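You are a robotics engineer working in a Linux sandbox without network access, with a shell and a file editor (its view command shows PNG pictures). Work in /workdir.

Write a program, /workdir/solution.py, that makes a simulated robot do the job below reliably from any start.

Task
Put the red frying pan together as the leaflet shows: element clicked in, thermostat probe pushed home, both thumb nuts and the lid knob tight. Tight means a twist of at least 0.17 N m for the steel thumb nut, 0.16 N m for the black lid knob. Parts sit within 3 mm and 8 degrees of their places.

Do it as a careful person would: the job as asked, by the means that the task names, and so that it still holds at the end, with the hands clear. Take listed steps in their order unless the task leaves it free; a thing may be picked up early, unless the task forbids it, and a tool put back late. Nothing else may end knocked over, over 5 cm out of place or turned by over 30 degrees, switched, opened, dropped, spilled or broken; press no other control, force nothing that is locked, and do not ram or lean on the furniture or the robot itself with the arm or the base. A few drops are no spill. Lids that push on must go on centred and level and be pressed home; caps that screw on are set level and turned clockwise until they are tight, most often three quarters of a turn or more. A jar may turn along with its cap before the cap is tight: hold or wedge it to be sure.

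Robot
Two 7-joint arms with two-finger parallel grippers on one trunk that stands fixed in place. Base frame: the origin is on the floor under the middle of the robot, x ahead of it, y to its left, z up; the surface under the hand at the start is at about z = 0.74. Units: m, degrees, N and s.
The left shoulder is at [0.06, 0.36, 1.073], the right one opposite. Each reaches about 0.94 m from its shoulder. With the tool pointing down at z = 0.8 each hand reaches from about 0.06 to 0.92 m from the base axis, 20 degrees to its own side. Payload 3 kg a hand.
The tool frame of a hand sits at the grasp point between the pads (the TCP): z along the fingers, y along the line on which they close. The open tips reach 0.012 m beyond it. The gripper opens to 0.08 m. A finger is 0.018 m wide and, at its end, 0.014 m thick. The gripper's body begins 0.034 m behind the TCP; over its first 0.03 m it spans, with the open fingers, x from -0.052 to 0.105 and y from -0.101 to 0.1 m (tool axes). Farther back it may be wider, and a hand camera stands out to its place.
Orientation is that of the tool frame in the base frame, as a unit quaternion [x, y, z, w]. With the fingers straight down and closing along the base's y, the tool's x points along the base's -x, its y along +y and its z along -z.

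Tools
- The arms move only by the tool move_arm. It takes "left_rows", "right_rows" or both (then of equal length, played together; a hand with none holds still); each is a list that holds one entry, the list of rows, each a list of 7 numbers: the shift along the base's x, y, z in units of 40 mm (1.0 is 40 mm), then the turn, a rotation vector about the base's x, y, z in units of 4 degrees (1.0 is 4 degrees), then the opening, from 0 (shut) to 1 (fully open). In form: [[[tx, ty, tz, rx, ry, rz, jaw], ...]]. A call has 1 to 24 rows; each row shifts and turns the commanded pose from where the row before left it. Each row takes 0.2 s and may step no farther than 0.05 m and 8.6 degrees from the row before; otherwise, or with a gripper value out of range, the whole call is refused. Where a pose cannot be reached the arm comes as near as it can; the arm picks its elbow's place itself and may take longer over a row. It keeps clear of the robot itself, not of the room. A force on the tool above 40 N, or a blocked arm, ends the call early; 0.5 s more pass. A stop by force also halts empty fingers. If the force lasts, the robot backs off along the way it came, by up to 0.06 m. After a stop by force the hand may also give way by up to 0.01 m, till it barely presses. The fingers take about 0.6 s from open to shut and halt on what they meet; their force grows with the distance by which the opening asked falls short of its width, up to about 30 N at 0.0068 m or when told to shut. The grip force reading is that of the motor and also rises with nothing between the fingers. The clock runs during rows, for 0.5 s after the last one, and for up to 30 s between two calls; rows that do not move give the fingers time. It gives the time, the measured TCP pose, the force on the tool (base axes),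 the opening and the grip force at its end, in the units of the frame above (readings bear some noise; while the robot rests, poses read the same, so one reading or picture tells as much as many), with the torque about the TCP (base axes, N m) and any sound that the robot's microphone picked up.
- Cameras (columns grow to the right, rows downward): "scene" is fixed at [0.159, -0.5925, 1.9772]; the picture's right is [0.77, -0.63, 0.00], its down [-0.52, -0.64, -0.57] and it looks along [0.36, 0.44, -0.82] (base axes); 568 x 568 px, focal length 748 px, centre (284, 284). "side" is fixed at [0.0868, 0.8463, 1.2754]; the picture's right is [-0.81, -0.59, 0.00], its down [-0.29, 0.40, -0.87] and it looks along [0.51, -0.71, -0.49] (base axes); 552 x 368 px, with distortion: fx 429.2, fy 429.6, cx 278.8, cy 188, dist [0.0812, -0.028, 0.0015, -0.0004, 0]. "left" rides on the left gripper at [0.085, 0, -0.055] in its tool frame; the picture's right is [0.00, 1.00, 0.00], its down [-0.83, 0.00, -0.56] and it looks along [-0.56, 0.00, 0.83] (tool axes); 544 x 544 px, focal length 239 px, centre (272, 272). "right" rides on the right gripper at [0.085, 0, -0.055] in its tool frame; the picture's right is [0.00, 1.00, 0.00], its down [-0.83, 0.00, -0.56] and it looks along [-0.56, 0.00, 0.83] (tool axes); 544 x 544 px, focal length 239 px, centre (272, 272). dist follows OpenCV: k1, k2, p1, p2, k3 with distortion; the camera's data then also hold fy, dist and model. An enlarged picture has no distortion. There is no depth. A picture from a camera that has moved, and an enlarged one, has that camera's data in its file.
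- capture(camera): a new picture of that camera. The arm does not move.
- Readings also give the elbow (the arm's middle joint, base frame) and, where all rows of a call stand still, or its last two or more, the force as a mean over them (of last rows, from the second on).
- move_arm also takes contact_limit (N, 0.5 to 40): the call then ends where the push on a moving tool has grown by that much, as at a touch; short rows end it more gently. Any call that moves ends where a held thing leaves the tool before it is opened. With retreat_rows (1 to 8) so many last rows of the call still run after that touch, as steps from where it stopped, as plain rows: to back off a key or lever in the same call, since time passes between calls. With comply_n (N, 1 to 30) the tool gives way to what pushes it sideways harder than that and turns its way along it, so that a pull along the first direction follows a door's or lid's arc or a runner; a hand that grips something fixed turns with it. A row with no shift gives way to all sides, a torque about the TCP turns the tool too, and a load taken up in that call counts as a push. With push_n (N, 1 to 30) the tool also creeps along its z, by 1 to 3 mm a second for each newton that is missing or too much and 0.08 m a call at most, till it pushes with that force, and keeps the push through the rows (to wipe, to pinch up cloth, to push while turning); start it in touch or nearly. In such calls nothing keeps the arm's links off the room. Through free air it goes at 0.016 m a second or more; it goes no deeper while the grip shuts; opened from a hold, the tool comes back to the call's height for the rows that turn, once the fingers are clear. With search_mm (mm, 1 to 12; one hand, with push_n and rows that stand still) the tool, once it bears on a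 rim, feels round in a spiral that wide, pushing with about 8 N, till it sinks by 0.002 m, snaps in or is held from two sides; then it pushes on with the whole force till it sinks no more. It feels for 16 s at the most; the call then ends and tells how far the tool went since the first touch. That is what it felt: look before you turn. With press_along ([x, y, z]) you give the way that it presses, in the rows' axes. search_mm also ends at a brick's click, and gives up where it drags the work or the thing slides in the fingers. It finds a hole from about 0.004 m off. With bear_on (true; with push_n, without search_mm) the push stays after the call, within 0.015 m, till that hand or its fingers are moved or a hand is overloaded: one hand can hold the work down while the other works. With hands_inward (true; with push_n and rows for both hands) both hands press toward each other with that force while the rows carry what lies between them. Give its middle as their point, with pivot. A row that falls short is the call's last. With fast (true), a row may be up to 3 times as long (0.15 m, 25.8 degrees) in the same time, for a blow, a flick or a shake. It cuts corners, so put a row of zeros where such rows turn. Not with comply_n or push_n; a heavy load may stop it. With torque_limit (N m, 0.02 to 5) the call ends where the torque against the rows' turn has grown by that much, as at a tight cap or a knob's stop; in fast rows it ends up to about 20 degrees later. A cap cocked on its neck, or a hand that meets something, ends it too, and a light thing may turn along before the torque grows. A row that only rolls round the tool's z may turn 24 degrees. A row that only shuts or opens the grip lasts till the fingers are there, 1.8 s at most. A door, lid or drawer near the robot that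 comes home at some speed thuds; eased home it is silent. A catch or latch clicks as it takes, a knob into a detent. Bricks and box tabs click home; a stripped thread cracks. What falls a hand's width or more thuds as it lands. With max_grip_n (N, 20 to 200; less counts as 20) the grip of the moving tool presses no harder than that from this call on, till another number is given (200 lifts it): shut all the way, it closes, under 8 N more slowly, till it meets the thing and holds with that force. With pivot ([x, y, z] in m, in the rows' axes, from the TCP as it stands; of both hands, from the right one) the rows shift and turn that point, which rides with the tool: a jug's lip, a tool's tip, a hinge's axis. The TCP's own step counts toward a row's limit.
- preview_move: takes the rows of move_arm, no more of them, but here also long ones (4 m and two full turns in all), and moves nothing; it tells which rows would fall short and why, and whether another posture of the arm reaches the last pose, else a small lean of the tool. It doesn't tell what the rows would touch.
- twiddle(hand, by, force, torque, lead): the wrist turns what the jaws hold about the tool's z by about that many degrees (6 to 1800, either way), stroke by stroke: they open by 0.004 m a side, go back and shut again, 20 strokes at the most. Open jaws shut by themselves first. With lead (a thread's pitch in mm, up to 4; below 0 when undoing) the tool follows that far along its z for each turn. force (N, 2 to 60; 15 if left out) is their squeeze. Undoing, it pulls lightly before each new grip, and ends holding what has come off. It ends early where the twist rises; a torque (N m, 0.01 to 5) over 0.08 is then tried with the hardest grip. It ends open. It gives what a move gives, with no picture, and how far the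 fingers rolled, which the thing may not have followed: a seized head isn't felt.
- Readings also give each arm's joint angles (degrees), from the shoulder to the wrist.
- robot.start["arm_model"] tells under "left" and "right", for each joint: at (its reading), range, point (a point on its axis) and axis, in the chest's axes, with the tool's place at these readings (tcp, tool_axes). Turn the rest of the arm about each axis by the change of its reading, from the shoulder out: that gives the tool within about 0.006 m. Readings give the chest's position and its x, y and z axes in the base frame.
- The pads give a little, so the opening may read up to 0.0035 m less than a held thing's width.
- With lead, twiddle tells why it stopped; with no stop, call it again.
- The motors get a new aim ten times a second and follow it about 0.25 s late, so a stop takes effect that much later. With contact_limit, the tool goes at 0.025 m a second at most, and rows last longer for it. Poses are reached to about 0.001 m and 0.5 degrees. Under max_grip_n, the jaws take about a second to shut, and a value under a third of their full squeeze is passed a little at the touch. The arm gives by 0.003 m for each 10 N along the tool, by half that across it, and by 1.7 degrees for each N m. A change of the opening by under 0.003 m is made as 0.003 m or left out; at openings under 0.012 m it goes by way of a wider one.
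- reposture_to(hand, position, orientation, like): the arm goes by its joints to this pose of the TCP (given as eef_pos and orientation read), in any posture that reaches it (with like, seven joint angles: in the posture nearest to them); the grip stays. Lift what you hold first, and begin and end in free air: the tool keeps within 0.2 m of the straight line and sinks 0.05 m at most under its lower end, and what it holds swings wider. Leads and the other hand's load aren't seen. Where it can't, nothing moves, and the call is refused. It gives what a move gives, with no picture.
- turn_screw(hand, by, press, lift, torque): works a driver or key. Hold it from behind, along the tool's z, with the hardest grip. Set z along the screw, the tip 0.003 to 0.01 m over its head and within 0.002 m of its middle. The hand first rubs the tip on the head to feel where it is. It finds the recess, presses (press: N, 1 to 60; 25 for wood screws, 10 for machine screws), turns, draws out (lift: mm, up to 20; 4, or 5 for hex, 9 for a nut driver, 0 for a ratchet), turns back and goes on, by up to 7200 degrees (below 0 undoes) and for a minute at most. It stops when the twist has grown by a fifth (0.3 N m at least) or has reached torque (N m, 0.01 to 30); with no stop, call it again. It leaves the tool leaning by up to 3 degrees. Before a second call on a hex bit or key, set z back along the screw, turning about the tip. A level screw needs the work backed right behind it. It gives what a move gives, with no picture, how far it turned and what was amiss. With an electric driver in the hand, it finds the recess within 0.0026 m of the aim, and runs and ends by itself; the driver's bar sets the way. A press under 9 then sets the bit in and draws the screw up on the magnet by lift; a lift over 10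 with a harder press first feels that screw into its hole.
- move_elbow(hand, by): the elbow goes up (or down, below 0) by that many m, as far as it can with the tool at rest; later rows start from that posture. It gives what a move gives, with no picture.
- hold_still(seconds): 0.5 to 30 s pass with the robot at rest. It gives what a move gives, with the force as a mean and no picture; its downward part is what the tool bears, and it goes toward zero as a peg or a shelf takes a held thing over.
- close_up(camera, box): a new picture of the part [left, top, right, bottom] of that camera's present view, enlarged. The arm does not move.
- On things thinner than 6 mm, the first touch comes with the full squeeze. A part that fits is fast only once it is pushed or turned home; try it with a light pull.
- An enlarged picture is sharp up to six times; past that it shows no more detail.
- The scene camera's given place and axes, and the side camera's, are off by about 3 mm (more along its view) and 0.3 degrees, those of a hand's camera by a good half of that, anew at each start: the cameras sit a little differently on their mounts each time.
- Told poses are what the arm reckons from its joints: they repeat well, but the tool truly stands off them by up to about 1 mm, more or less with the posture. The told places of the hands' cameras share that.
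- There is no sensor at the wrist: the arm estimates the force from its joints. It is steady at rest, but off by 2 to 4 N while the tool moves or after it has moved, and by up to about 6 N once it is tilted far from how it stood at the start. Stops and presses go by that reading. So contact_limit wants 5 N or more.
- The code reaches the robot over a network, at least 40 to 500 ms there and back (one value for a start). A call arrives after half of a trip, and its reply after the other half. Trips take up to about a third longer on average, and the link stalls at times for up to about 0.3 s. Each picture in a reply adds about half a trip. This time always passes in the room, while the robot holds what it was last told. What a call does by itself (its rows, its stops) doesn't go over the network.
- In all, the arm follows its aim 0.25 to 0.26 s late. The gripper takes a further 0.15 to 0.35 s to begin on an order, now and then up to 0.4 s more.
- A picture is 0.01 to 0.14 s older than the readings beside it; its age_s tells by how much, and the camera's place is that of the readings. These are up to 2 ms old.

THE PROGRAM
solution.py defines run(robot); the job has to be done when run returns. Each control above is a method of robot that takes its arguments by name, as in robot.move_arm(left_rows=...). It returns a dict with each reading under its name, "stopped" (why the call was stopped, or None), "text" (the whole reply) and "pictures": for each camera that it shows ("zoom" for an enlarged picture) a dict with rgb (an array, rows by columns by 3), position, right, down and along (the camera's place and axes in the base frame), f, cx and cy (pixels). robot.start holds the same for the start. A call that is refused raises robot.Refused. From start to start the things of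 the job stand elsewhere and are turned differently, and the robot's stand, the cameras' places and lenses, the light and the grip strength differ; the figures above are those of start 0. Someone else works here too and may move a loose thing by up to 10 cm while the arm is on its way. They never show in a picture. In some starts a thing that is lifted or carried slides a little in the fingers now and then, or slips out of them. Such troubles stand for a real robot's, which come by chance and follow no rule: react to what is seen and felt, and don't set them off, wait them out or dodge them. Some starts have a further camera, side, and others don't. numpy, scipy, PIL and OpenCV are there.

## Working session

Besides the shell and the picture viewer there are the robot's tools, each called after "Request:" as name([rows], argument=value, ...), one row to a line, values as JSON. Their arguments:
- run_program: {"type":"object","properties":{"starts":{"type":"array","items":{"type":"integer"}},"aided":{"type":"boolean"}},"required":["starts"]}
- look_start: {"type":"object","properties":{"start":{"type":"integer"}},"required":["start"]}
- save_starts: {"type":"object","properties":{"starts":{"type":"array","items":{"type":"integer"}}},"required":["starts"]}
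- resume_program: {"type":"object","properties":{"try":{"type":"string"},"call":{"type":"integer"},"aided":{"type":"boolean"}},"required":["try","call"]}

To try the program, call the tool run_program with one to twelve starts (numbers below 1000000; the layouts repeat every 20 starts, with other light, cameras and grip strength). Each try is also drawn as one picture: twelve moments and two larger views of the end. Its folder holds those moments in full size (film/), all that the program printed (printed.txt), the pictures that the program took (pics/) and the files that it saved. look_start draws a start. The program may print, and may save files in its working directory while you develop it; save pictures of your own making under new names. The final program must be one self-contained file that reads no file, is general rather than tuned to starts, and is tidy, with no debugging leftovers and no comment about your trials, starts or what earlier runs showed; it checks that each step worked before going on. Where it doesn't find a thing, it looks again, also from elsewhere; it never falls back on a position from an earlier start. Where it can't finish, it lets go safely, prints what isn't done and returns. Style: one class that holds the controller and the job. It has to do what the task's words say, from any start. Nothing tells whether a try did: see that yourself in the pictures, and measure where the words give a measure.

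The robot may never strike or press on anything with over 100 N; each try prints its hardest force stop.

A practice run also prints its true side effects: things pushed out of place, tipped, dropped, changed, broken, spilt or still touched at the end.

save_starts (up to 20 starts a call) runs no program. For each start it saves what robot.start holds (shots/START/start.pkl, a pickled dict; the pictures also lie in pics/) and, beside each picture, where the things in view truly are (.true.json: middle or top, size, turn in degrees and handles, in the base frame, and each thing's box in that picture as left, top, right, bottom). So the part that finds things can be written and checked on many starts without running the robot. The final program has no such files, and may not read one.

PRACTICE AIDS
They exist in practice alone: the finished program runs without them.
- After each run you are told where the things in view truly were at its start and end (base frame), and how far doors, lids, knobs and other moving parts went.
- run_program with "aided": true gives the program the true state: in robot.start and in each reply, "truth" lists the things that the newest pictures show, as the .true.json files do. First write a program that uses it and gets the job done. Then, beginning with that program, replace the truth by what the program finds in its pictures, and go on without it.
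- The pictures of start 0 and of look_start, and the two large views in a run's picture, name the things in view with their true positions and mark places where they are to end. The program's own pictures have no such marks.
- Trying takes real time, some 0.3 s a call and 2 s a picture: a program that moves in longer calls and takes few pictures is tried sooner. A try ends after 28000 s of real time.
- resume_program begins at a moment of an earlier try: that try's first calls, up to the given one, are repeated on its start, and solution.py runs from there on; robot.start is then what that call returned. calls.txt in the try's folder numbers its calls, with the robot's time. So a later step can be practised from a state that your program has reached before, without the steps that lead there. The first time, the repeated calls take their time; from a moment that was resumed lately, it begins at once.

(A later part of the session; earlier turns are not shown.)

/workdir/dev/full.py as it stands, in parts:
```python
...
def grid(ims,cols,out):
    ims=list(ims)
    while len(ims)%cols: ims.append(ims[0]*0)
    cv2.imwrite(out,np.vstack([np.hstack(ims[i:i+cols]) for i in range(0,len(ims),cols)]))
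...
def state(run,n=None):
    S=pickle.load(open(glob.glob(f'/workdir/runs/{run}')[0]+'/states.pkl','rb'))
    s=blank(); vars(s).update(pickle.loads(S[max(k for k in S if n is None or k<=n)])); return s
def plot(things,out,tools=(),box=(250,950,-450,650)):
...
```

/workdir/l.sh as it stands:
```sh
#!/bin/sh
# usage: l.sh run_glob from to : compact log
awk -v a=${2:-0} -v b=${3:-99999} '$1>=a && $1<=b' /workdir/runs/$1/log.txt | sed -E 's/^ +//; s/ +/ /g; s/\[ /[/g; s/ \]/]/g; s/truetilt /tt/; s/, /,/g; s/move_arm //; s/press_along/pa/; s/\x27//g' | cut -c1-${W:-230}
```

Request:
run_program(starts=[52,54,59,62,63,64,65,66,71,73,75,77], aided=true)

```text
start 52: the program ran to its end; ended at 1288 s after 528 calls; force stops 0; side effects: none; picture: runs/043_start52/film.png
truly, at the start (base frame, m): frying pan stand middle [0.492, -0.01, 0.783], turned -84.0 degrees; reflector dish middle [0.383, 0.412, 0.752], turned -91.0 degrees; red pan middle [0.556, 0.352, 0.772], turned -91.0 degrees; side handle middle [0.421, -0.224, 0.755], turned -90.0 degrees; side handle middle [0.333, -0.219, 0.755], turned 85.0 degrees; round glass lid middle [0.54, -0.348, 0.77], turned -90.0 degrees; grey thermostat probe middle [0.353, -0.324, 0.761], turned -68.0 degrees; heating element middle [0.388, 0.279, 0.755], turned -91.0 degrees; steel thumb nut middle [0.585, -0.212, 0.751], turned -90.0 degrees; steel thumb nut middle [0.528, -0.219, 0.751], turned 86.0 degrees; black lid knob middle [0.326, -0.398, 0.759], turned -11.0 degrees; frying pan leaflet middle [0.788, -0.058, 0.873], turned -95.0 degrees; cream enamel tray middle [0.465, -0.31, 0.746], turned -90.0 degrees
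truly, at the end (base frame, m): frying pan stand middle [0.492, -0.01, 0.782], turned -84.0 degrees; reflector dish middle [0.531, -0.006, 0.778], turned -144.0 degrees; red pan middle [0.53, -0.007, 0.826], turned -85.0 degrees; side handle middle [0.543, -0.137, 0.829], turned -85.0 degrees; side handle middle [0.517, 0.124, 0.829], turned 96.0 degrees; round glass lid middle [0.53, -0.006, 0.863], turned -54.0 degrees; grey thermostat probe middle [0.353, -0.324, 0.761], turned -68.0 degrees; heating element middle [0.53, -0.006, 0.785], turned -85.0 degrees; steel thumb nut middle [0.52, 0.105, 0.849], turned -107.0 degrees; steel thumb nut middle [0.541, -0.118, 0.849], turned -153.0 degrees; black lid knob middle [0.326, -0.398, 0.759], turned -11.0 degrees
Trying again: the left hand was stopped on its way
Trying again: the left hand was stopped on its way
Trying again: the left hand fell short
Trying again: the left hand fell short
Trying again: the left hand fell short
Trying again: the left hand fell short
Trying again: the left hand fell short
Trying again: the left hand fell short
Trying again: the left hand fell short
Not done: knob, probe (the left hand fell short)

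start 54: the program ran to its end; ended at 1957 s after 749 calls; force stops 2, the hardest at 40 N; side effects: none; picture: runs/043_start54/film.png
truly, at the start (base frame, m): frying pan stand middle [0.474, 0.224, 0.783], turned -87.0 degrees; reflector dish middle [0.359, 0.568, 0.752], turned -91.0 degrees; red pan middle [0.532, 0.508, 0.772], turned -91.0 degrees; side handle middle [0.421, -0.024, 0.755], turned -90.0 degrees; side handle middle [0.343, -0.024, 0.755], turned -90.0 degrees; round glass lid middle [0.54, -0.148, 0.77], turned -90.0 degrees; grey thermostat probe middle [0.376, -0.125, 0.761], turned -90.0 degrees; heating element middle [0.364, 0.435, 0.755], turned -91.0 degrees; steel thumb nut middle [0.676, -0.088, 0.747], turned 86.0 degrees; steel thumb nut middle [0.421, 0.063, 0.747], turned 14.0 degrees; black lid knob middle [0.368, -0.194, 0.759], turned -128.0 degrees; cream enamel tray middle [0.465, -0.11, 0.746], turned -90.0 degrees; white enamel tray middle [0.456, 0.51, 0.746], turned -91.0 degrees; frying pan leaflet middle [0.803, 0.196, 0.873], turned -94.0 degrees
truly, at the end (base frame, m): frying pan stand middle [0.433, 0.19, 0.782], turned -86.0 degrees; reflector dish middle [0.473, 0.193, 0.778], turned -143.0 degrees; red pan middle [0.473, 0.192, 0.826], turned -86.0 degrees; side handle middle [0.482, 0.061, 0.829], turned -86.0 degrees; side handle middle [0.463, 0.322, 0.829], turned 94.0 degrees; round glass lid middle [0.472, 0.192, 0.863], turned 91.0 degrees; grey thermostat probe middle [0.339, 0.183, 0.785], turned -86.0 degrees; heating element middle [0.472, 0.192, 0.785], turned -86.0 degrees; steel thumb nut middle [0.481, 0.08, 0.849], turned 135.0 degrees; steel thumb nut middle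 [0.465, 0.303, 0.849], turned 75.0 degrees; black lid knob middle [0.472, 0.192, 0.892], turned 68.0 degrees; white enamel tray middle [0.456, 0.51, 0.746], turned -91.0 degrees
Trying again: the pictures don't show the socket where it was expected
Trying again: the left hand was stopped on its way
Trying again: the turning was the force on the tool passed its limit at 40 N (the readings are from after the stop); the commanded pose is now the measured one
Trying again: the turning was the force on the tool passed its limit at 40 N (the readings are from after the stop); the commanded pose is now the measured one
Trying again: the probe doesn't sit right
Trying again: the pictures don't show the port where it was expected
Trying again: the probe lies the other way round
Trying again: the probe doesn't sit right

start 59: the program ran to its end; ended at 1497 s after 548 calls; force stops 0; side effects: none; picture: runs/043_start59/film.png
truly, at the start (base frame, m): frying pan stand middle [0.581, 0.024, 0.783], turned -157.0 degrees; reflector dish middle [0.469, 0.398, 0.752], turned -88.0 degrees; red pan middle [0.645, 0.35, 0.772], turned -88.0 degrees; side handle middle [0.521, -0.224, 0.755], turned -90.0 degrees; side handle middle [0.443, -0.224, 0.755], turned -90.0 degrees; round glass lid middle [0.64, -0.348, 0.77], turned -90.0 degrees; grey thermostat probe middle [0.476, -0.325, 0.761], turned -90.0 degrees; heating element middle [0.483, 0.266, 0.755], turned -88.0 degrees; steel thumb nut middle [0.744, -0.163, 0.747], turned -171.0 degrees; steel thumb nut middle [0.631, -0.197, 0.751], turned 178.0 degrees; black lid knob middle [0.438, -0.416, 0.759], turned -47.0 degrees; cream enamel tray middle [0.565, -0.31, 0.746], turned -90.0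 degrees; white enamel tray middle [0.569, 0.346, 0.746], turned -88.0 degrees; frying pan leaflet middle [0.893, 0.069, 0.873], turned -93.0 degrees
truly, at the end (base frame, m): frying pan stand middle [0.584, 0.012, 0.782], turned -156.0 degrees; reflector dish middle [0.6, -0.023, 0.778], turned -140.0 degrees; red pan middle [0.601, -0.023, 0.826], turned -156.0 degrees; side handle middle [0.721, 0.031, 0.829], turned 23.0 degrees; side handle middle [0.482, -0.077, 0.829], turned -156.0 degrees; round glass lid middle [0.601, -0.022, 0.863], turned 16.0 degrees; grey thermostat probe middle [0.546, 0.098, 0.785], turned -156.0 degrees; heating element middle [0.6, -0.024, 0.785], turned -156.0 degrees; steel thumb nut middle [0.499, -0.068, 0.849], turned -122.0 degrees; steel thumb nut middle [0.704, 0.022, 0.849], turned 129.0 degrees; black lid knob middle [0.601, -0.022, 0.892], turned 108.0 degrees
Trying again: the pictures don't show the lid where it was expected
Trying again: the pictures don't show the probe where it was expected

start 62: the program ran to its end; ended at 990 s after 272 calls; force stops 0; side effects: none; picture: runs/043_start62/film.png
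truly, at the start (base frame, m): frying pan stand middle [0.612, 0.092, 0.783], turned 77.0 degrees; reflector dish middle [0.529, 0.426, 0.752], turned -88.0 degrees; red pan middle [0.705, 0.376, 0.772], turned -88.0 degrees; side handle middle [0.571, -0.174, 0.755], turned -90.0 degrees; side handle middle [0.493, -0.174, 0.755], turned -90.0 degrees; round glass lid middle [0.69, -0.298, 0.77], turned -90.0 degrees; grey thermostat probe middle [0.526, -0.275, 0.761], turned -90.0 degrees; heating element middle [0.541, 0.294, 0.755], turned -88.0 degrees; steel thumb nut middle [0.772, -0.148, 0.751], turned -78.0 degrees; steel thumb nut middle [0.641, -0.15, 0.751], turned 77.0 degrees; black lid knob middle [0.506, -0.337, 0.759], turned 22.0 degrees; cream enamel tray middle [0.615, -0.26, 0.746], turned -90.0 degrees; white enamel tray middle [0.629, 0.374, 0.746], turned -88.0 degrees; frying pan leaflet middle [0.949, 0.114, 0.873], turned -92.0 degrees
truly, at the end (base frame, m): frying pan stand middle [0.612, 0.092, 0.783], turned 77.0 degrees; reflector dish middle [0.573, 0.1, 0.778], turned -119.0 degrees; red pan middle [0.574, 0.101, 0.826], turned -104.0 degrees; side handle middle [0.605, 0.228, 0.829], turned 76.0 degrees; side handle middle [0.543, -0.027, 0.828], turned -104.0 degrees; round glass lid middle [0.69, -0.298, 0.77], turned -90.0 degrees; grey thermostat probe middle [0.526, -0.275, 0.761], turned -90.0 degrees; heating element middle [0.574, 0.101, 0.785], turned -103.0 degrees; steel thumb nut middle [0.772, -0.148, 0.751], turned -78.0 degrees; steel thumb nut middle [0.6, 0.209, 0.849], turned 83.0 degrees; black lid knob middle [0.506, -0.337, 0.759], turned 22.0 degrees
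Trying again: no hand can take the second nut to its place
Trying again: no hand can take the second nut to its place
Trying again: no hand can take the second nut to its place
Trying again: no hand can take the second nut to its place
Trying again: no hand can take the second nut to its place
Trying again: no hand can take the second nut to its place
Trying again: no hand can take the second nut to its place
Not done: second nut, lid, knob, probe (no hand can take the second nut to its place)

start 63: the program ran to its end; ended at 1561 s after 536 calls; force stops 0; side effects: none; picture: runs/043_start63/film.png
truly, at the start (base frame, m): frying pan stand middle [0.593, 0.068, 0.783], turned -99.0 degrees; reflector dish middle [0.458, 0.448, 0.752], turned -82.0 degrees; red pan middle [0.638, 0.418, 0.772], turned -82.0 degrees; side handle middle [0.515, -0.182, 0.755], turned -92.0 degrees; side handle middle [0.437, -0.179, 0.755], turned -92.0 degrees; round glass lid middle [0.63, -0.31, 0.77], turned -92.0 degrees; grey thermostat probe middle [0.471, -0.285, 0.761], turned -141.0 degrees; heating element middle [0.485, 0.318, 0.755], turned -82.0 degrees; steel thumb nut middle [0.762, -0.217, 0.747], turned -50.0 degrees; steel thumb nut middle [0.657, -0.093, 0.747], turned -10.0 degrees; black lid knob middle [0.453, -0.384, 0.759], turned 23.0 degrees; cream enamel tray middle [0.556, -0.269, 0.746], turned -92.0 degrees; frying pan leaflet middle [0.879, 0.087, 0.873], turned -92.0 degrees
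truly, at the end (base frame, m): frying pan stand middle [0.592, 0.07, 0.782], turned -101.0 degrees; reflector dish middle [0.63, 0.063, 0.778], turned -109.0 degrees; red pan middle [0.631, 0.064, 0.826], turned -101.0 degrees; side handle middle [0.607, -0.065, 0.829], turned -102.0 degrees; side handle middle [0.654, 0.193, 0.829], turned 79.0 degrees; round glass lid middle [0.631, 0.065, 0.863], turned 45.0 degrees; grey thermostat probe middle [0.499, 0.087, 0.785], turned -100.0 degrees; heating element middle [0.63, 0.063, 0.785], turned -101.0 degrees; steel thumb nut middle [0.652, 0.174, 0.849], turned 5.0 degrees; steel thumb nut middle [0.61, -0.046, 0.849], turned -43.0 degrees; black lid knob middle [0.631, 0.065, 0.892], turned -151.0 degrees

start 64: the program ran to its end; ended at 1737 s after 580 calls; force stops 0; side effects: none; picture: runs/043_start64/film.png
truly, at the start (base frame, m): frying pan stand middle [0.458, 0.078, 0.783], turned 179.0 degrees; reflector dish middle [0.423, 0.427, 0.752], turned -89.0 degrees; red pan middle [0.599, 0.375, 0.772], turned -89.0 degrees; side handle middle [0.471, -0.174, 0.755], turned -90.0 degrees; side handle middle [0.382, -0.162, 0.755], turned 80.0 degrees; round glass lid middle [0.59, -0.298, 0.77], turned -90.0 degrees; grey thermostat probe middle [0.425, -0.275, 0.761], turned -90.0 degrees; heating element middle [0.435, 0.294, 0.755], turned -89.0 degrees; steel thumb nut middle [0.651, -0.182, 0.751], turned 88.0 degrees; steel thumb nut middle [0.61, -0.074, 0.747], turned 168.0 degrees; black lid knob middle [0.428, -0.335, 0.759], turned -73.0 degrees; cream enamel tray middle [0.515, -0.26, 0.746], turned -90.0 degrees; white enamel tray middle [0.523, 0.374, 0.746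], turned -89.0 degrees; frying pan leaflet middle [0.852, 0.085, 0.873], turned -97.0 degrees
truly, at the end (base frame, m): frying pan stand middle [0.458, 0.079, 0.782], turned 179.0 degrees; reflector dish middle [0.457, 0.038, 0.778], turned -106.0 degrees; red pan middle [0.457, 0.041, 0.826], turned 179.0 degrees; side handle middle [0.587, 0.038, 0.829], turned -1.0 degrees; side handle middle [0.326, 0.042, 0.829], turned 180.0 degrees; round glass lid middle [0.456, 0.041, 0.863], turned -111.0 degrees; grey thermostat probe middle [0.459, 0.172, 0.785], turned 179.0 degrees; heating element middle [0.457, 0.04, 0.785], turned -1.0 degrees; steel thumb nut middle [0.568, 0.039, 0.849], turned 77.0 degrees; steel thumb nut middle [0.345, 0.043, 0.849], turned 159.0 degrees; black lid knob middle [0.456, 0.041, 0.892], turned -109.0 degrees
Trying again: the knob isn't fast yet

start 65: the program ran to its end; ended at 1003 s after 294 calls; force stops 0; side effects: none; picture: runs/043_start65/film.png
truly, at the start (base frame, m): frying pan stand middle [0.45, 0.102, 0.783], turned -100.0 degrees; reflector dish middle [0.378, 0.479, 0.752], turned -91.0 degrees; red pan middle [0.551, 0.42, 0.772], turned -91.0 degrees; side handle middle [0.419, -0.137, 0.755], turned -89.0 degrees; side handle middle [0.341, -0.137, 0.755], turned -89.0 degrees; round glass lid middle [0.54, -0.259, 0.77], turned -89.0 degrees; grey thermostat probe middle [0.343, -0.24, 0.761], turned 164.0 degrees; heating element middle [0.384, 0.346, 0.755], turned -91.0 degrees; steel thumb nut middle [0.61, -0.059, 0.747], turned 92.0 degrees; steel thumb nut middle [0.439, -0.047, 0.747], turned 142.0 degrees; black lid knob middle [0.311, -0.323, 0.759], turned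 94.0 degrees; cream enamel tray middle [0.464, -0.222, 0.746], turned -89.0 degrees; frying pan leaflet middle [0.786, 0.08, 0.873], turned -94.0 degrees; white enamel tray middle [0.475, 0.421, 0.746], turned -91.0 degrees
truly, at the end (base frame, m): frying pan stand middle [0.45, 0.102, 0.783], turned -100.0 degrees; reflector dish middle [0.487, 0.095, 0.778], turned -115.0 degrees; red pan middle [0.487, 0.095, 0.826], turned -100.0 degrees; side handle middle [0.508, 0.224, 0.829], turned 80.0 degrees; side handle middle [0.464, -0.035, 0.828], turned -101.0 degrees; round glass lid middle [0.54, -0.259, 0.77], turned -89.0 degrees; grey thermostat probe middle [0.343, -0.24, 0.761], turned 164.0 degrees; heating element middle [0.488, 0.095, 0.785], turned -99.0 degrees; steel thumb nut middle [0.61, -0.059, 0.747], turned 92.0 degrees; steel thumb nut middle [0.506, 0.205, 0.849], turned 141.0 degrees; black lid knob middle [0.311, -0.323, 0.759], turned 94.0 degrees; white enamel tray middle [0.475, 0.421, 0.746], turned -91.0 degrees
Trying again: no hand can take the second nut to its place
Trying again: no hand can take the second nut to its place
Trying again: no hand can take the second nut to its place
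Trying again: no hand can take the second nut to its place
Trying again: no hand can take the second nut to its place
Trying again: no hand can take the second nut to its place
Trying again: no hand can take the second nut to its place
Not done: second nut, lid, knob, probe (no hand can take the second nut to its place)

start 66: the program ran to its end; ended at 1293 s after 434 calls; force stops 0; side effects: none; picture: runs/043_start66/film.png
truly, at the start (base frame, m): frying pan stand middle [0.509, 0.23, 0.783], turned 85.0 degrees; reflector dish middle [0.412, 0.602, 0.752], turned -91.0 degrees; red pan middle [0.584, 0.542, 0.772], turned -91.0 degrees; side handle middle [0.505, 0.068, 0.751], turned -16.0 degrees; side handle middle [0.39, -0.029, 0.755], turned -90.0 degrees; round glass lid middle [0.588, -0.151, 0.77], turned -90.0 degrees; grey thermostat probe middle [0.423, -0.129, 0.761], turned -90.0 degrees; heating element middle [0.417, 0.468, 0.755], turned -91.0 degrees; steel thumb nut middle [0.632, -0.015, 0.751], turned -90.0 degrees; steel thumb nut middle [0.552, -0.015, 0.751], turned -90.0 degrees; black lid knob middle [0.403, -0.209, 0.759], turned -90.0 degrees; cream enamel tray middle [0.513, -0.113, 0.746], turned -90.0 degrees; white enamel tray middle [0.508, 0.543, 0.746], turned -91.0 degrees; frying pan leaflet middle [0.842, 0.137, 0.873], turned -89.0 degrees
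truly, at the end (base frame, m): frying pan stand middle [0.509, 0.23, 0.783], turned 85.0 degrees; reflector dish middle [0.471, 0.233, 0.778], turned -95.0 degrees; red pan middle [0.471, 0.233, 0.826], turned -95.0 degrees; side handle middle [0.505, 0.038, 0.759], turned -33.0 degrees; side handle middle [0.39, -0.029, 0.755], turned -90.0 degrees; round glass lid middle [0.588, -0.151, 0.77], turned -90.0 degrees; grey thermostat probe middle [0.423, -0.129, 0.761], turned -90.0 degrees; heating element middle [0.471, 0.234, 0.785], turned -95.0 degrees; steel thumb nut middle [0.632, -0.015, 0.751], turned -90.0 degrees; steel thumb nut middle [0.552, -0.015, 0.751], turned -90.0 degrees; black lid knob middle [0.403, -0.209, 0.759], turned -90.0 degrees; white enamel tray middle [0.508, 0.543, 0.746], turned -91.0 degrees
Trying again: the left hand was stopped on its way
Trying again: the handle is nowhere to be seen
Trying again: the handle is nowhere to be seen
Trying again: the handle is nowhere to be seen
Trying again: the handle is nowhere to be seen
Trying again: the handle is nowhere to be seen
Trying again: the handle is nowhere to be seen
Not done: first handle, second handle, first nut, second nut, lid, knob, probe (the handle is nowhere to be seen)

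start 71: the program ran to its end; ended at 810 s after 425 calls; force stops 0; side effects: none; picture: runs/043_start71/film.png
truly, at the start (base frame, m): frying pan stand middle [0.492, 0.058, 0.783], turned -88.0 degrees; reflector dish middle [0.371, 0.451, 0.752], turned -95.0 degrees; red pan middle [0.539, 0.38, 0.772], turned -95.0 degrees; side handle middle [0.421, -0.174, 0.755], turned -90.0 degrees; side handle middle [0.343, -0.174, 0.755], turned -90.0 degrees; round glass lid middle [0.54, -0.298, 0.77], turned -90.0 degrees; grey thermostat probe middle [0.356, -0.272, 0.761], turned -114.0 degrees; heating element middle [0.367, 0.318, 0.755], turned -95.0 degrees; steel thumb nut middle [0.603, -0.109, 0.747], turned -15.0 degrees; steel thumb nut middle [0.512, -0.076, 0.747], turned -177.0 degrees; black lid knob middle [0.318, -0.407, 0.755], turned 158.0 degrees; frying pan leaflet middle [0.784, 0.055, 0.873], turned -84.0 degrees; cream enamel tray middle [0.465, -0.26, 0.746], turned -90.0 degrees
truly, at the end (base frame, m): frying pan stand middle [0.492, 0.058, 0.783], turned -88.0 degrees; reflector dish middle [0.532, 0.06, 0.778], turned -136.0 degrees; red pan middle [0.53, 0.058, 0.826], turned -88.0 degrees; side handle middle [0.42, -0.193, 0.755], turned -91.0 degrees; side handle middle [0.343, -0.174, 0.755], turned -90.0 degrees; round glass lid middle [0.54, -0.298, 0.77], turned -90.0 degrees; grey thermostat probe middle [0.356, -0.272, 0.761], turned -114.0 degrees; heating element middle [0.531, 0.059, 0.785], turned -88.0 degrees; steel thumb nut middle [0.582, -0.169, 0.751], turned -45.0 degrees; steel thumb nut middle [0.492, -0.176, 0.751], turned 154.0 degrees; black lid knob middle [0.318, -0.407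, 0.755], turned 158.0 degrees; white enamel tray middle [0.463, 0.387, 0.746], turned -95.0 degrees
Trying again: the left hand met something on its way down
Trying again: no hand can take the first handle to its place
Trying again: no hand can take the first handle to its place
Trying again: no hand can take the first handle to its place
Trying again: no hand can take the first handle to its place
Trying again: no hand can take the first handle to its place
Trying again: no hand can take the first handle to its place
Not done: first handle, second handle, first nut, second nut, lid, knob, probe (no hand can take the first handle to its place)

start 73: the program ran to its end; ended at 246 s after 83 calls; force stops 0; side effects: none; picture: runs/043_start73/film.png
truly, at the start (base frame, m): frying pan stand middle [0.506, 0.147, 0.783], turned 83.0 degrees; reflector dish middle [0.377, 0.504, 0.752], turned -97.0 degrees; red pan middle [0.544, 0.429, 0.772], turned -97.0 degrees; side handle middle [0.421, -0.124, 0.755], turned -90.0 degrees; side handle middle [0.343, -0.124, 0.755], turned -90.0 degrees; round glass lid middle [0.54, -0.248, 0.77], turned -90.0 degrees; grey thermostat probe middle [0.391, -0.272, 0.761], turned -161.0 degrees; heating element middle [0.37, 0.371, 0.755], turned -97.0 degrees; steel thumb nut middle [0.583, -0.054, 0.747], turned -124.0 degrees; steel thumb nut middle [0.518, -0.026, 0.747], turned 72.0 degrees; black lid knob middle [0.321, -0.357, 0.755], turned -31.0 degrees; cream enamel tray middle [0.465, -0.21, 0.746], turned -90.0 degrees; frying pan leaflet middle [0.796, 0.14, 0.873], turned -94.0 degrees; white enamel tray middle [0.468, 0.437, 0.746], turned -97.0 degrees
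truly, at the end (base frame, m): frying pan stand middle [0.467, 0.145, 0.783], turned 82.0 degrees; reflector dish middle [0.425, 0.15, 0.789], turned -105.0 degrees; red pan middle [0.544, 0.429, 0.772], turned -97.0 degrees; side handle middle [0.421, -0.124, 0.755], turned -90.0 degrees; side handle middle [0.343, -0.124, 0.755], turned -90.0 degrees; round glass lid middle [0.54, -0.248, 0.77], turned -90.0 degrees; grey thermostat probe middle [0.391, -0.272, 0.761], turned -161.0 degrees; heating element middle [0.37, 0.371, 0.755], turned -97.0 degrees; steel thumb nut middle [0.583, -0.054, 0.747], turned -124.0 degrees; steel thumb nut middle [0.518, -0.026, 0.747], turned 72.0 degrees; black lid knob middle [0.321, -0.357, 0.755], turned -31.0 degrees; white enamel tray middle [0.468, 0.437, 0.746], turned -97.0 degrees
Trying again: the dish doesn't sit right
Trying again: no hand can take the dish to its place
Trying again: no hand can take the dish to its place
Trying again: no hand can take the dish to its place
Trying again: no hand can take the dish to its place
Trying again: no hand can take the dish to its place
Trying again: no hand can take the dish to its place
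Not done: dish, element, pan, first handle, second handle, first nut, second nut, lid, knob, probe (no hand can take the dish to its place)

start 75: the program ran to its end; ended at 1874 s after 727 calls; force stops 0; side effects: none; picture: runs/043_start75/film.png
truly, at the start (base frame, m): frying pan stand middle [0.435, 0.235, 0.783], turned -126.0 degrees; reflector dish middle [0.357, 0.603, 0.752], turned -92.0 degrees; red pan middle [0.529, 0.542, 0.772], turned -92.0 degrees; side handle middle [0.421, -0.024, 0.755], turned -90.0 degrees; side handle middle [0.343, -0.024, 0.755], turned -90.0 degrees; round glass lid middle [0.54, -0.148, 0.77], turned -90.0 degrees; grey thermostat probe middle [0.403, -0.119, 0.761], turned -163.0 degrees; heating element middle [0.361, 0.47, 0.755], turned -92.0 degrees; steel thumb nut middle [0.611, -0.004, 0.751], turned -159.0 degrees; steel thumb nut middle [0.505, 0.001, 0.751], turned -44.0 degrees; black lid knob middle [0.31, -0.206, 0.759], turned -65.0 degrees; white enamel tray middle [0.453, 0.545, 0.746], turned -92.0 degrees; cream enamel tray middle [0.465, -0.11, 0.746], turned -90.0 degrees; frying pan leaflet middle [0.802, 0.23, 0.873], turned -90.0 degrees
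truly, at the end (base frame, m): frying pan stand middle [0.434, 0.234, 0.782], turned -126.0 degrees; reflector dish middle [0.466, 0.211, 0.778], turned -86.0 degrees; red pan middle [0.467, 0.213, 0.826], turned -126.0 degrees; side handle middle [0.543, 0.319, 0.829], turned 53.0 degrees; side handle middle [0.389, 0.106, 0.829], turned -127.0 degrees; round glass lid middle [0.467, 0.213, 0.863], turned 35.0 degrees; grey thermostat probe middle [0.358, 0.289, 0.785], turned -126.0 degrees; heating element middle [0.466, 0.212, 0.785], turned -126.0 degrees; steel thumb nut middle [0.533, 0.303, 0.849], turned -127.0 degrees; steel thumb nut middle [0.401, 0.122, 0.849], turned -57.0 degrees; black lid knob middle [0.467, 0.213, 0.892], turned 61.0 degrees; white enamel tray middle [0.453, 0.545, 0.746], turned -92.0 degrees
Trying again: the left hand was stopped on its way
Trying again: the left hand was stopped on its way
Trying again: the right hand fell short
Trying again: the right hand fell short
Trying again: the right hand fell short
Trying again: the pictures don't show the port where it was expected
Trying again: the pictures don't show the port where it was expected

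start 77: the program ran to its end; ended at 1514 s after 570 calls; force stops 0; side effects: none; picture: runs/043_start77/film.png
truly, at the start (base frame, m): frying pan stand middle [0.451, 0.088, 0.783], turned -84.0 degrees; reflector dish middle [0.366, 0.472, 0.752], turned -88.0 degrees; red pan middle [0.542, 0.421, 0.772], turned -88.0 degrees; side handle middle [0.436, -0.13, 0.755], turned -90.0 degrees; side handle middle [0.358, -0.13, 0.755], turned -90.0 degrees; round glass lid middle [0.555, -0.253, 0.77], turned -90.0 degrees; grey thermostat probe middle [0.39, -0.23, 0.761], turned -90.0 degrees; heating element middle [0.378, 0.339, 0.755], turned -88.0 degrees; steel thumb nut middle [0.6, -0.117, 0.751], turned -90.0 degrees; steel thumb nut middle [0.463, -0.052, 0.747], turned 37.0 degrees; black lid knob middle [0.355, -0.292, 0.759], turned 124.0 degrees; cream enamel tray middle [0.48, -0.215, 0.746], turned -90.0 degrees; frying pan leaflet middle [0.784, 0.168, 0.873], turned -90.0 degrees; white enamel tray middle [0.466, 0.419, 0.746], turned -88.0 degrees
truly, at the end (base frame, m): frying pan stand middle [0.452, 0.087, 0.782], turned -83.0 degrees; reflector dish middle [0.489, 0.092, 0.778], turned -113.0 degrees; red pan middle [0.49, 0.091, 0.826], turned -83.0 degrees; side handle middle [0.474, 0.221, 0.829], turned 96.0 degrees; side handle middle [0.506, -0.04, 0.829], turned -84.0 degrees; round glass lid middle [0.49, 0.091, 0.863], turned 39.0 degrees; grey thermostat probe middle [0.358, 0.076, 0.785], turned -83.0 degrees; heating element middle [0.49, 0.092, 0.785], turned -82.0 degrees; steel thumb nut middle [0.477, 0.202, 0.849], turned -77.0 degrees; steel thumb nut middle [0.503, -0.02, 0.849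], turned 4.0 degrees; black lid knob middle [0.49, 0.091, 0.892], turned -72.0 degrees; white enamel tray middle [0.466, 0.419, 0.746], turned -88.0 degrees
Trying again: the pictures don't show the handle where it was expected
```

```bash
cd /workdir; grep -n -E "SETBACK|==|GO FAILED|twisted|REFUSED|BACK" runs/043_start52/log.txt | tail -40 | cut -c1-260
```

```text
192: 476  1171 BACK_OFF
193: 478  1175 == fit_part knob real 1671
194: 479  1178   twisted left [537.9 -81.6 988.1] y-83.8 t179.9 [-12.  45.  68.  98. -44.  69. -15.] [ 43.  22.   0. 101.   0.  57. -41.]
195: 481  1181   twisted left [457.9   0.6 988.5] y-83.8 t179.9 [-38.  34.  86. 124. -40.  60. -14.] [ 42.   4.   0. 127.   0.  49. -42.]
198: 483  1184   twisted left [ 457.9    0.7 1040.3] y-83.8 t179.9 [-43.  33.  94. 121. -36.  66. -16.] [ 42.  -0.   0. 124.   0.  57. -42.]
200: 485  1192   GO FAILED [ 253.9 -402.6  853.5] y-75.0 t180.0 at [ 277.7 -354.2  880.2] y-76.2 t179.7 [43.1, 58.8, 46.2, 72.4, -42.4, 65.8, 15.9] ['row 14 (row 14: the arm would meet the other arm; short by 0.024 m and 0.0 degrees)']
201: 485  1192 SETBACK the left hand fell short
202: 485  1192 BACK_OFF
203: 487  1196 == fit_part knob real 1685
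204: 490  1202   twisted left [458.4   1.3 989. ] y-83.8 t179.8 [-33.  16.  77. 126. -20.  52. -28.] [ 42.   4.   0. 127.   0.  49. -42.]
207: 492  1207   GO FAILED [ 253.9 -402.6  853.5] y-75.0 t180.0 at [ 269.7 -372.4  863.3] y-75.9 t179.8 [39.3, 74.4, 66.2, 64.2, -65.1, 76.5, 21.3] ['row 14 (row 14: the arm would meet the other arm; short by 0.036 m and 1.0 degrees)']
208: 492  1207 SETBACK the left hand fell short
209: 492  1207 BACK_OFF
210: 494  1211   twisted left [ 270.1 -372.5  904.2] y-75.9 t179.9 [ 38.  74.  71.  64. -67.  81.  22.] [74. 50.  0. 68.  0. 62. -2.]
211: 494  1211 == fit_part knob real 1696
212: 495  1214   twisted left [537.1 -80.8 988.8] y-83.9 t179.8 [-16.  61.  83.  96. -61.  81.  -8.] [ 43.  22.   0. 101.   0.  57. -41.]
213: 497  1217   twisted left [458.6   0.1 988.4] y-83.8 t179.9 [-38.  58.  94. 122. -60.  77.  -2.] [ 42.   4.   0. 127.   0.  49. -42.]
216: 499  1219   twisted left [ 458.7    0.5 1039.7] y-83.8 t179.9 [-39.  57.  99. 119. -56.  82.  -4.] [ 42.   0.   0. 123.   0.  57. -42.]
218: 501  1228   GO FAILED [ 253.9 -402.6  853.5] y-75.0 t180.0 at [ 277.7 -355.2  879. ] y-76.4 t179.8 [43.7, 59.1, 45.8, 71.6, -42.3, 66.1, 15.5] ['row 14 (row 14: the arm would meet the other arm; short by 0.023 m and 0.0 degrees)']
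219: 501  1228 SETBACK the left hand fell short
220: 501  1228 BACK_OFF
221: 503  1232 == fit_part knob real 1710
222: 506  1238   twisted left [458.4   0.9 988.6] y-84.1 t179.7 [-35.  20.  80. 126. -24.  53. -25.] [ 42.   4.   0. 127.   0.  50. -42.]
225: 508  1243   GO FAILED [ 253.9 -402.6  853.5] y-75.0 t180.0 at [ 270.3 -371.1  863.8] y-75.8 t179.8 [39.6, 72.8, 63.9, 65.0, -62.8, 75.1, 21.1] ['row 14 (row 14: the arm would meet the other arm; short by 0.036 m and 1.0 degrees)']
226: 508  1243 SETBACK the left hand fell short
227: 508  1243 BACK_OFF
228: 510  1246   twisted left [ 270.1 -371.1  904. ] y-75.9 t179.8 [ 38.  74.  72.  64. -67.  81.  22.] [74. 49.  0. 68.  0. 62. -2.]
229: 510  1246 == fit_part knob real 1721
230: 511  1250   twisted left [537.2 -81.6 988.8] y-83.8 t179.7 [-16.  64.  85.  96. -64.  83.  -7.] [ 43.  22.   0. 101.   0.  57. -41.]
231: 513  1252   twisted left [ 537.2  -81.7 1039.4] y-83.8 t179.7 [-16.  61.  88.  93. -61.  88.  -8.] [ 43.  19.   0.  97.   0.  64. -41.]
235: 517  1264   GO FAILED [ 253.9 -402.6  853.5] y-75.0 t180.0 at [ 275.5 -362.   865.7] y-76.0 t179.8 [42.6, 63.8, 50.6, 68.9, -48.4, 68.2, 17.5] ['row 13 (row 13: the arm would meet the other arm; short by 0.012 m and 0.0 degrees)']
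236: 517  1264 SETBACK the left hand fell short
237: 517  1264 BACK_OFF
238: 519  1268 == fit_part knob real 1735
239: 520  1271   twisted left [538.8 -81.5 989. ] y-83.8 t179.9 [-10.  43.  66.  98. -42.  68. -17.] [ 43.  22.   0. 101.   0.  57. -41.]
240: 522  1274   twisted left [459.3   0.6 988.5] y-83.8 t179.9 [-38.  31.  85. 124. -37.  58. -16.] [ 42.   4.   0. 127.   0.  49. -42.]
243: 524  1278   GO FAILED [ 253.9 -402.6  853.5] y-75.0 t180.0 at [ 274.  -361.4  866.9] y-76.2 t179.8 [41.9, 64.2, 51.9, 69.2, -49.6, 68.6, 18.0] ['row 13 (row 13: the arm would meet the other arm; short by 0.012 m and 0.0 degrees)']
244: 524  1278 SETBACK the left hand fell short
245: 524  1278 BACK_OFF
246: 528  1288   twisted left [ 300.5  519.9 1120.7] y-0.3 t179.6 [-135.   87.  136.  148.  -48.  110.   21.] [-34. -50.   0. 154.   0.  77. -34.]
```

```bash
cd /workdir; W=220 ./l.sh 043_start73 20 90
```

```text
23 74 M stand [21,23] sup 0.68 [467.6 151.8 741.] y83.0 t0.0 d[-0.6 -0.7 1.] err [-1.2 0.2 1.] y0.0 tt0
23 74 drag [-42. 0. 0.]
38 146 M stand [36,38] sup 0.65 [426.3 149.5 741.] y82.0 t0.0 d[-0.8 -1.1 1.] err [-1.5 0.3 1.] y0.0 tt0
42 157 M socket [40,42] sup 0.96 [426.1 149.3 740.1] y82.1 t0.0 d[-0.3 -0.2 0.1] 
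42 157 fetch dish left grip [0. 65.6 20.5] y-0.0 t161.0 w 3.2
44 162 M dish [44] sup 1.00 [376.7 504.4 743.9] y-60.0 t0.0 d[-0.2 -0.4 0.6] err [-0.3 0.4 -0.1] y0.0 tt0
46 165 M dish [44,46] sup 0.98 [376.9 504.3 744.] y-60.0 t0.0 d[0.2 -0. 0.] err [-0.1 0.3 -0.] y0.0 tt0
52 174 M dish [52] sup 0.93 [377.5 505.3 775.] y-60.1 t3.7 d[1.2 0.5 -3.] err [-0.5 0.3 6.] y0.0 tt4
52 174 held off [-0. 1.6 -3.4] [3.5 0. -0.1] w 3.3
54 180 M dish [54] sup 0.90 [425. 149.3 837.6] y-68.3 t12.0 d[0. 0. -0.1] err [1. 0.3 19.6] y0.0 tt12
54 180 held off [-0. 1.6 -3.4] [3.6 0. -0.1] w 3.3
56 186 touch_down -3.5 xy [0.3 0.]
56 186 let_go [426.3 149.3 780.5] y-67.8 t11.8
62 194 M dish [60,62] sup 0.96 [425.6 149.9 780.2] y-67.9 t10.2 d[-0.7 0.6 10.2] err [0.6 -0.1 16.2] y-0.0 tt10
66 202 M stand [64,66] sup 0.62 [427.8 150.2 741.3] y81.9 t0.0 d[1.8 0.8 1.3] err [-2. -0.1 1.3] y-0.1 tt0
66 202 inspect dish False [-0.5 2.1 10.2] tilt 10.2
66 202 SETBACK the dish doesnt sit right
66 202 BACK_OFF
68 212 == fit_part dish real 765
68 212 set_aside dish [425.6 149.9 780.2] y-67.9 t10.2
68 212 aside False [425.6 149.9 780.2] y-67.9 t10.2
68 212 SETBACK no hand can take the dish to its place
68 212 BACK_OFF
70 216 == fit_part dish real 769
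70 216 set_aside dish [425.6 149.9 780.2] y-67.9 t10.2
70 216 aside False [425.6 149.9 780.2] y-67.9 t10.2
70 216 SETBACK no hand can take the dish to its place
70 216 BACK_OFF
72 221 == fit_part dish real 774
72 221 set_aside dish [425.6 149.9 780.2] y-67.9 t10.2
72 221 aside False [425.6 149.9 780.2] y-67.9 t10.2
72 221 SETBACK no hand can take the dish to its place
72 221 BACK_OFF
74 225 == fit_part dish real 778
74 225 set_aside dish [425.6 149.9 780.2] y-67.9 t10.2
74 225 aside False [425.6 149.9 780.2] y-67.9 t10.2
74 225 SETBACK no hand can take the dish to its place
74 225 BACK_OFF
76 230 == fit_part dish real 783
76 230 set_aside dish [425.6 149.9 780.2] y-67.9 t10.2
76 230 aside False [425.6 149.9 780.2] y-67.9 t10.2
76 230 SETBACK no hand can take the dish to its place
76 230 BACK_OFF
78 234 == fit_part dish real 787
78 234 set_aside dish [425.6 149.9 780.2] y-67.9 t10.2
78 234 aside False [425.6 149.9 780.2] y-67.9 t10.2
78 234 SETBACK no hand can take the dish to its place
78 234 BACK_OFF
80 238 == fit_part dish real 791
80 238 set_aside dish [425.6 149.9 780.2] y-67.9 t10.2
80 238 aside False [425.6 149.9 780.2] y-67.9 t10.2
80 238 SETBACK no hand can take the dish to its place
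80 238 BACK_OFF
83 246 END real 798
```

```bash
cd /workdir; ls runs/043_start73/pics | tail -8; cd dev; cat t_m2.py; python3 t_m2.py 043_start73@62
```

```text
076_zoom.json
076_zoom.png
078_zoom.json
078_zoom.png
081_zoom.json
081_zoom.png
083_zoom.json
083_zoom.png
from full import *
s=blank(); ims=[]
for a in sys.argv[1:]:
    run,n=a.split('@'); run=run if '_' in run else '037_start'+run
    r=[r for r in records(run) if r['n']==int(n) and r['what']=='measure'][-1]
    views=[revive(run,m) for m in r['views']]
    for v in views: s.mount[v.hand]=inverse(v.tool)@v.camera
    form=SHAPES[r['name']]; spread=r['a'][0] if r['a'] else LEVEL
    pose=best_of(s,views,form,r['pose'],spread,r['a'][1] if len(r['a'])>1 else None,10)
    for v in views:
        print(a,r['name'],round(s.fit([v],form,pose,1.5,spread)[1],2))
        im=cv2.resize(draw(s,v,form,pose,1.0),(330,330),interpolation=cv2.INTER_AREA); cv2.putText(im,a,(4,16),0,.5,(255,255,0),1); ims.append(im)
grid(ims,4,'/workdir/pics/t.png')
best 0.97 [425.6 149.9 780.2] yaw -67.9 tilt 10.2
043_start73@62 dish 0.96
043_start73@62 dish 0.98
```

View /workdir/pics/t.png

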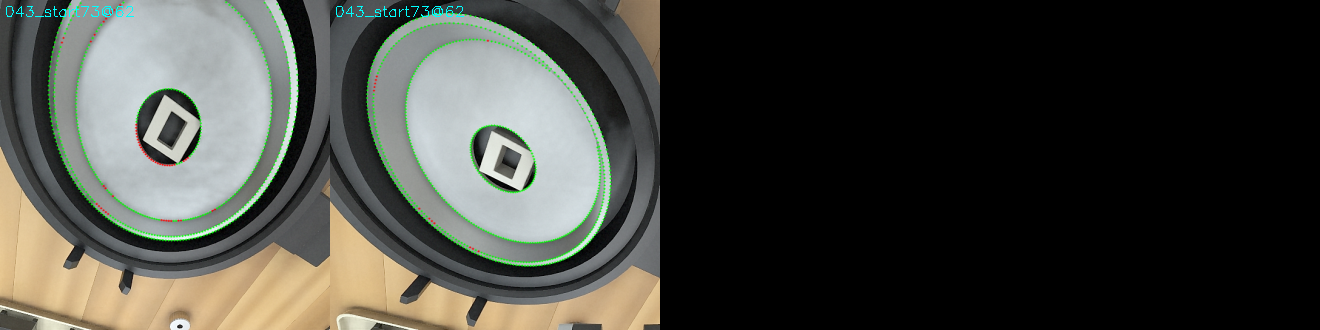

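```bash
cd /workdir; for s in 62 65 71; do echo "--- $s"; grep -E "set_aside|aside|SETBACK|==|fetch|drag" runs/043_start$s/log.txt | head -32 | sed -E 's/ +/ /g' | cut -c1-140; done; cd dev; python3 - <<'E'
from full import *
ims=[]
for r in ('043_start62','043_start65','043_start71'):
    s=state(r); im=plot(s.things,None,box=(250,900,-450,350)); ims.append(cv2.resize(im,None,fx=.62,fy=.62))
    print(r,[(t.kind,np.round(t.pose[:3,3]).tolist()) for t in s.things if t.kind in('nut','handle')])
grid(ims,3,'/workdir/pics/t.png')
E
```

```text
--- 62
 0 0 == calibrate_hands real 0
 5 5 == take_stock real 5
 18 32 == fit_part dish real 355
 22 68 set_aside nut [ 770.9 -149.2 743.9] y0.0 t0.0
 22 68 aside False [ 770.9 -149.2 743.9] y0.0 t0.0
 27 112 fetch dish left grip [ 0. 65.6 20.5] y-0.0 t161.0 w 3.2
 48 151 == fit_part element real 666
 52 157 fetch element left grip [ 0. 0. 23.5] y-0.0 t180.0 w 19.5
 79 209 == fit_part pan real 727
 83 216 fetch pan left grip [ 53.5 -63.7 32. ] y-140.0 t174.0 w 3.2
 104 257 == fit_part first handle real 776
 109 268 fetch handle left grip [ 0. 0. 23.] y-0.0 t180.0 w 39.7
 134 317 == fit_part second handle real 834
 139 327 fetch handle left grip [ 0. 0. 23.] y-0.0 t180.0 w 39.7
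 161 366 == fit_part first nut real 878
 165 373 fetch nut left grip [ 0. 0. 15.] y-0.0 t180.0 w 23.7
 255 716 == fit_part second nut real 1258
 255 716 set_aside nut [ 770.9 -149.2 743.9] y0.0 t0.0
 255 716 aside False [ 770.9 -149.2 743.9] y0.0 t0.0
 255 716 SETBACK no hand can take the second nut to its place
 257 751 == fit_part second nut real 1365
 257 751 set_aside nut [ 770.9 -149.2 743.9] y0.0 t0.0
 257 751 aside False [ 770.9 -149.2 743.9] y0.0 t0.0
 257 751 SETBACK no hand can take the second nut to its place
 259 785 == fit_part second nut real 1466
 259 785 set_aside nut [ 770.9 -149.2 743.9] y0.0 t0.0
 259 785 aside False [ 770.9 -149.2 743.9] y0.0 t0.0
 259 785 SETBACK no hand can take the second nut to its place
 261 819 == fit_part second nut real 1592
 261 819 set_aside nut [ 770.9 -149.2 743.9] y0.0 t0.0
 261 819 aside False [ 770.9 -149.2 743.9] y0.0 t0.0
 261 819 SETBACK no hand can take the second nut to its place
--- 65
 0 0 == calibrate_hands real 0
 5 5 == take_stock real 5
 18 30 == fit_part dish real 356
 23 73 set_aside nut [610.3 -57.4 740.2] y-0.0 t0.0
 23 73 aside False [610.3 -57.4 740.2] y-0.0 t0.0
 23 73 set_aside nut [439.3 -45.6 740.8] y0.0 t0.0
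 23 73 fetch nut left grip [ 0. 0. 16.8] y-0.0 t166.0 w 23.7
 38 128 aside True [ 499.4 -125.4 744.1] y-89.9 t0.3
 42 134 fetch dish left grip [ 0. 65.6 20.5] y-0.0 t161.0 w 3.2
 62 170 == fit_part element real 871
 66 175 fetch element left grip [ 0. 0. 23.5] y-0.0 t180.0 w 19.5
 90 220 == fit_part pan real 915
 94 226 fetch pan left grip [ 53.5 -63.7 32. ] y-140.0 t174.0 w 3.2
 116 266 == fit_part first handle real 954
 121 277 fetch handle left grip [ 0. 0. 23.] y-0.0 t180.0 w 39.7
 146 325 == fit_part second handle real 1008
 151 335 fetch handle left grip [ 0. 0. 23.] y-0.0 t180.0 w 39.7
 172 372 == fit_part first nut real 1054
 176 378 fetch nut left grip [ 0. 0. 15.] y-0.0 t180.0 w 23.7
 277 731 == fit_part second nut real 1500
 277 731 set_aside nut [610.3 -57.4 740.2] y-0.0 t0.0
 277 731 aside False [610.3 -57.4 740.2] y-0.0 t0.0
 277 731 SETBACK no hand can take the second nut to its place
 279 765 == fit_part second nut real 1852
 279 765 set_aside nut [610.3 -57.4 740.2] y-0.0 t0.0
 279 765 aside False [610.3 -57.4 740.2] y-0.0 t0.0
 279 765 SETBACK no hand can take the second nut to its place
 281 799 == fit_part second nut real 2172
 281 799 set_aside nut [610.3 -57.4 740.2] y-0.0 t0.0
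 281 799 aside False [610.3 -57.4 740.2] y-0.0 t0.0
 281 799 SETBACK no hand can take the second nut to its place
 283 832 == fit_part second nut real 2471
--- 71
 0 0 == calibrate_hands real 0
 5 4 == take_stock real 5
 18 32 == fit_part dish real 354
 22 68 set_aside nut [ 602.9 -108.1 740.3] y-0.0 t0.0
 22 68 fetch nut right grip [ 0. 0. 21.3] y-0.0 t180.0 w 23.7
 40 109 aside True [ 582.6 -168.6 744.3] y60.3 t0.1
 40 109 set_aside nut [511.6 -75.5 741.3] y-0.0 t0.0
 40 109 fetch nut left grip [ 0. 0. 24.] y-0.0 t154.0 w 23.7
 60 177 aside True [ 491.8 -175.7 743.5] y-119.9 t0.1
 66 192 fetch dish right grip [ 0. 65.6 20.5] y-0.0 t161.0 w 3.2
 86 231 == fit_part element real 750
 90 237 fetch element right grip [ 0. 0. 23.5] y-0.0 t180.0 w 19.5
 117 289 == fit_part pan real 805
 122 302 fetch pan left grip [ 53.5 -63.7 32. ] y-140.0 t174.0 w 3.2
 142 343 == fit_part first handle real 852
 142 343 set_aside handle [ 420.1 -154.2 744.2] y-89.8 t0.0
 142 343 fetch handle left grip [ 0. 0. 23.] y-0.0 t180.0 w 39.7
 157 370 aside True [ 420.5 -174.4 742.9] y-89.8 t0.3
 157 370 set_aside handle [ 420.5 -174.4 742.9] y-89.8 t0.3
 157 370 fetch handle left grip [ 0. 0. 23.] y-0.0 t180.0 w 39.7
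 165 383 SETBACK the left hand met something on its way down
 167 387 == fit_part first handle real 888
 167 387 set_aside handle [ 420. -173.8 743.4] y-90.4 t0.0
 167 387 fetch handle right grip [ 0. 0. 23.] y180.0 t180.0 w 39.7
 186 423 aside True [ 419.8 -173.7 744.4] y-90.5 t0.0
 186 423 set_aside handle [ 419.8 -173.7 744.4] y-90.5 t0.0
 186 423 fetch handle right grip [ 0. 0. 23.] y180.0 t180.0 w 39.7
 204 452 aside True [ 419.7 -173.6 744.2] y-90.7 t0.1
 204 452 SETBACK no hand can take the first handle to its place
 206 456 == fit_part first handle real 948
 206 456 set_aside handle [ 419.7 -173.6 744.2] y-90.7 t0.1
 206 456 fetch handle right grip [ 0. 0. 23.] y180.0 t180.0 w 39.7
043_start62 [('handle', [599.0, 208.0, 818.0]), ('handle', [547.0, -8.0, 818.0]), ('nut', [600.0, 210.0, 842.0]), ('nut', [771.0, -149.0, 744.0])]
043_start65 [('handle', [505.0, 206.0, 818.0]), ('handle', [465.0, -13.0, 818.0]), ('nut', [610.0, -57.0, 740.0]), ('nut', [506.0, 206.0, 842.0])]
043_start71 [('handle', [420.0, -174.0, 744.0]), ('handle', [342.0, -154.0, 744.0]), ('nut', [583.0, -169.0, 744.0]), ('nut', [492.0, -176.0, 743.0])]
```

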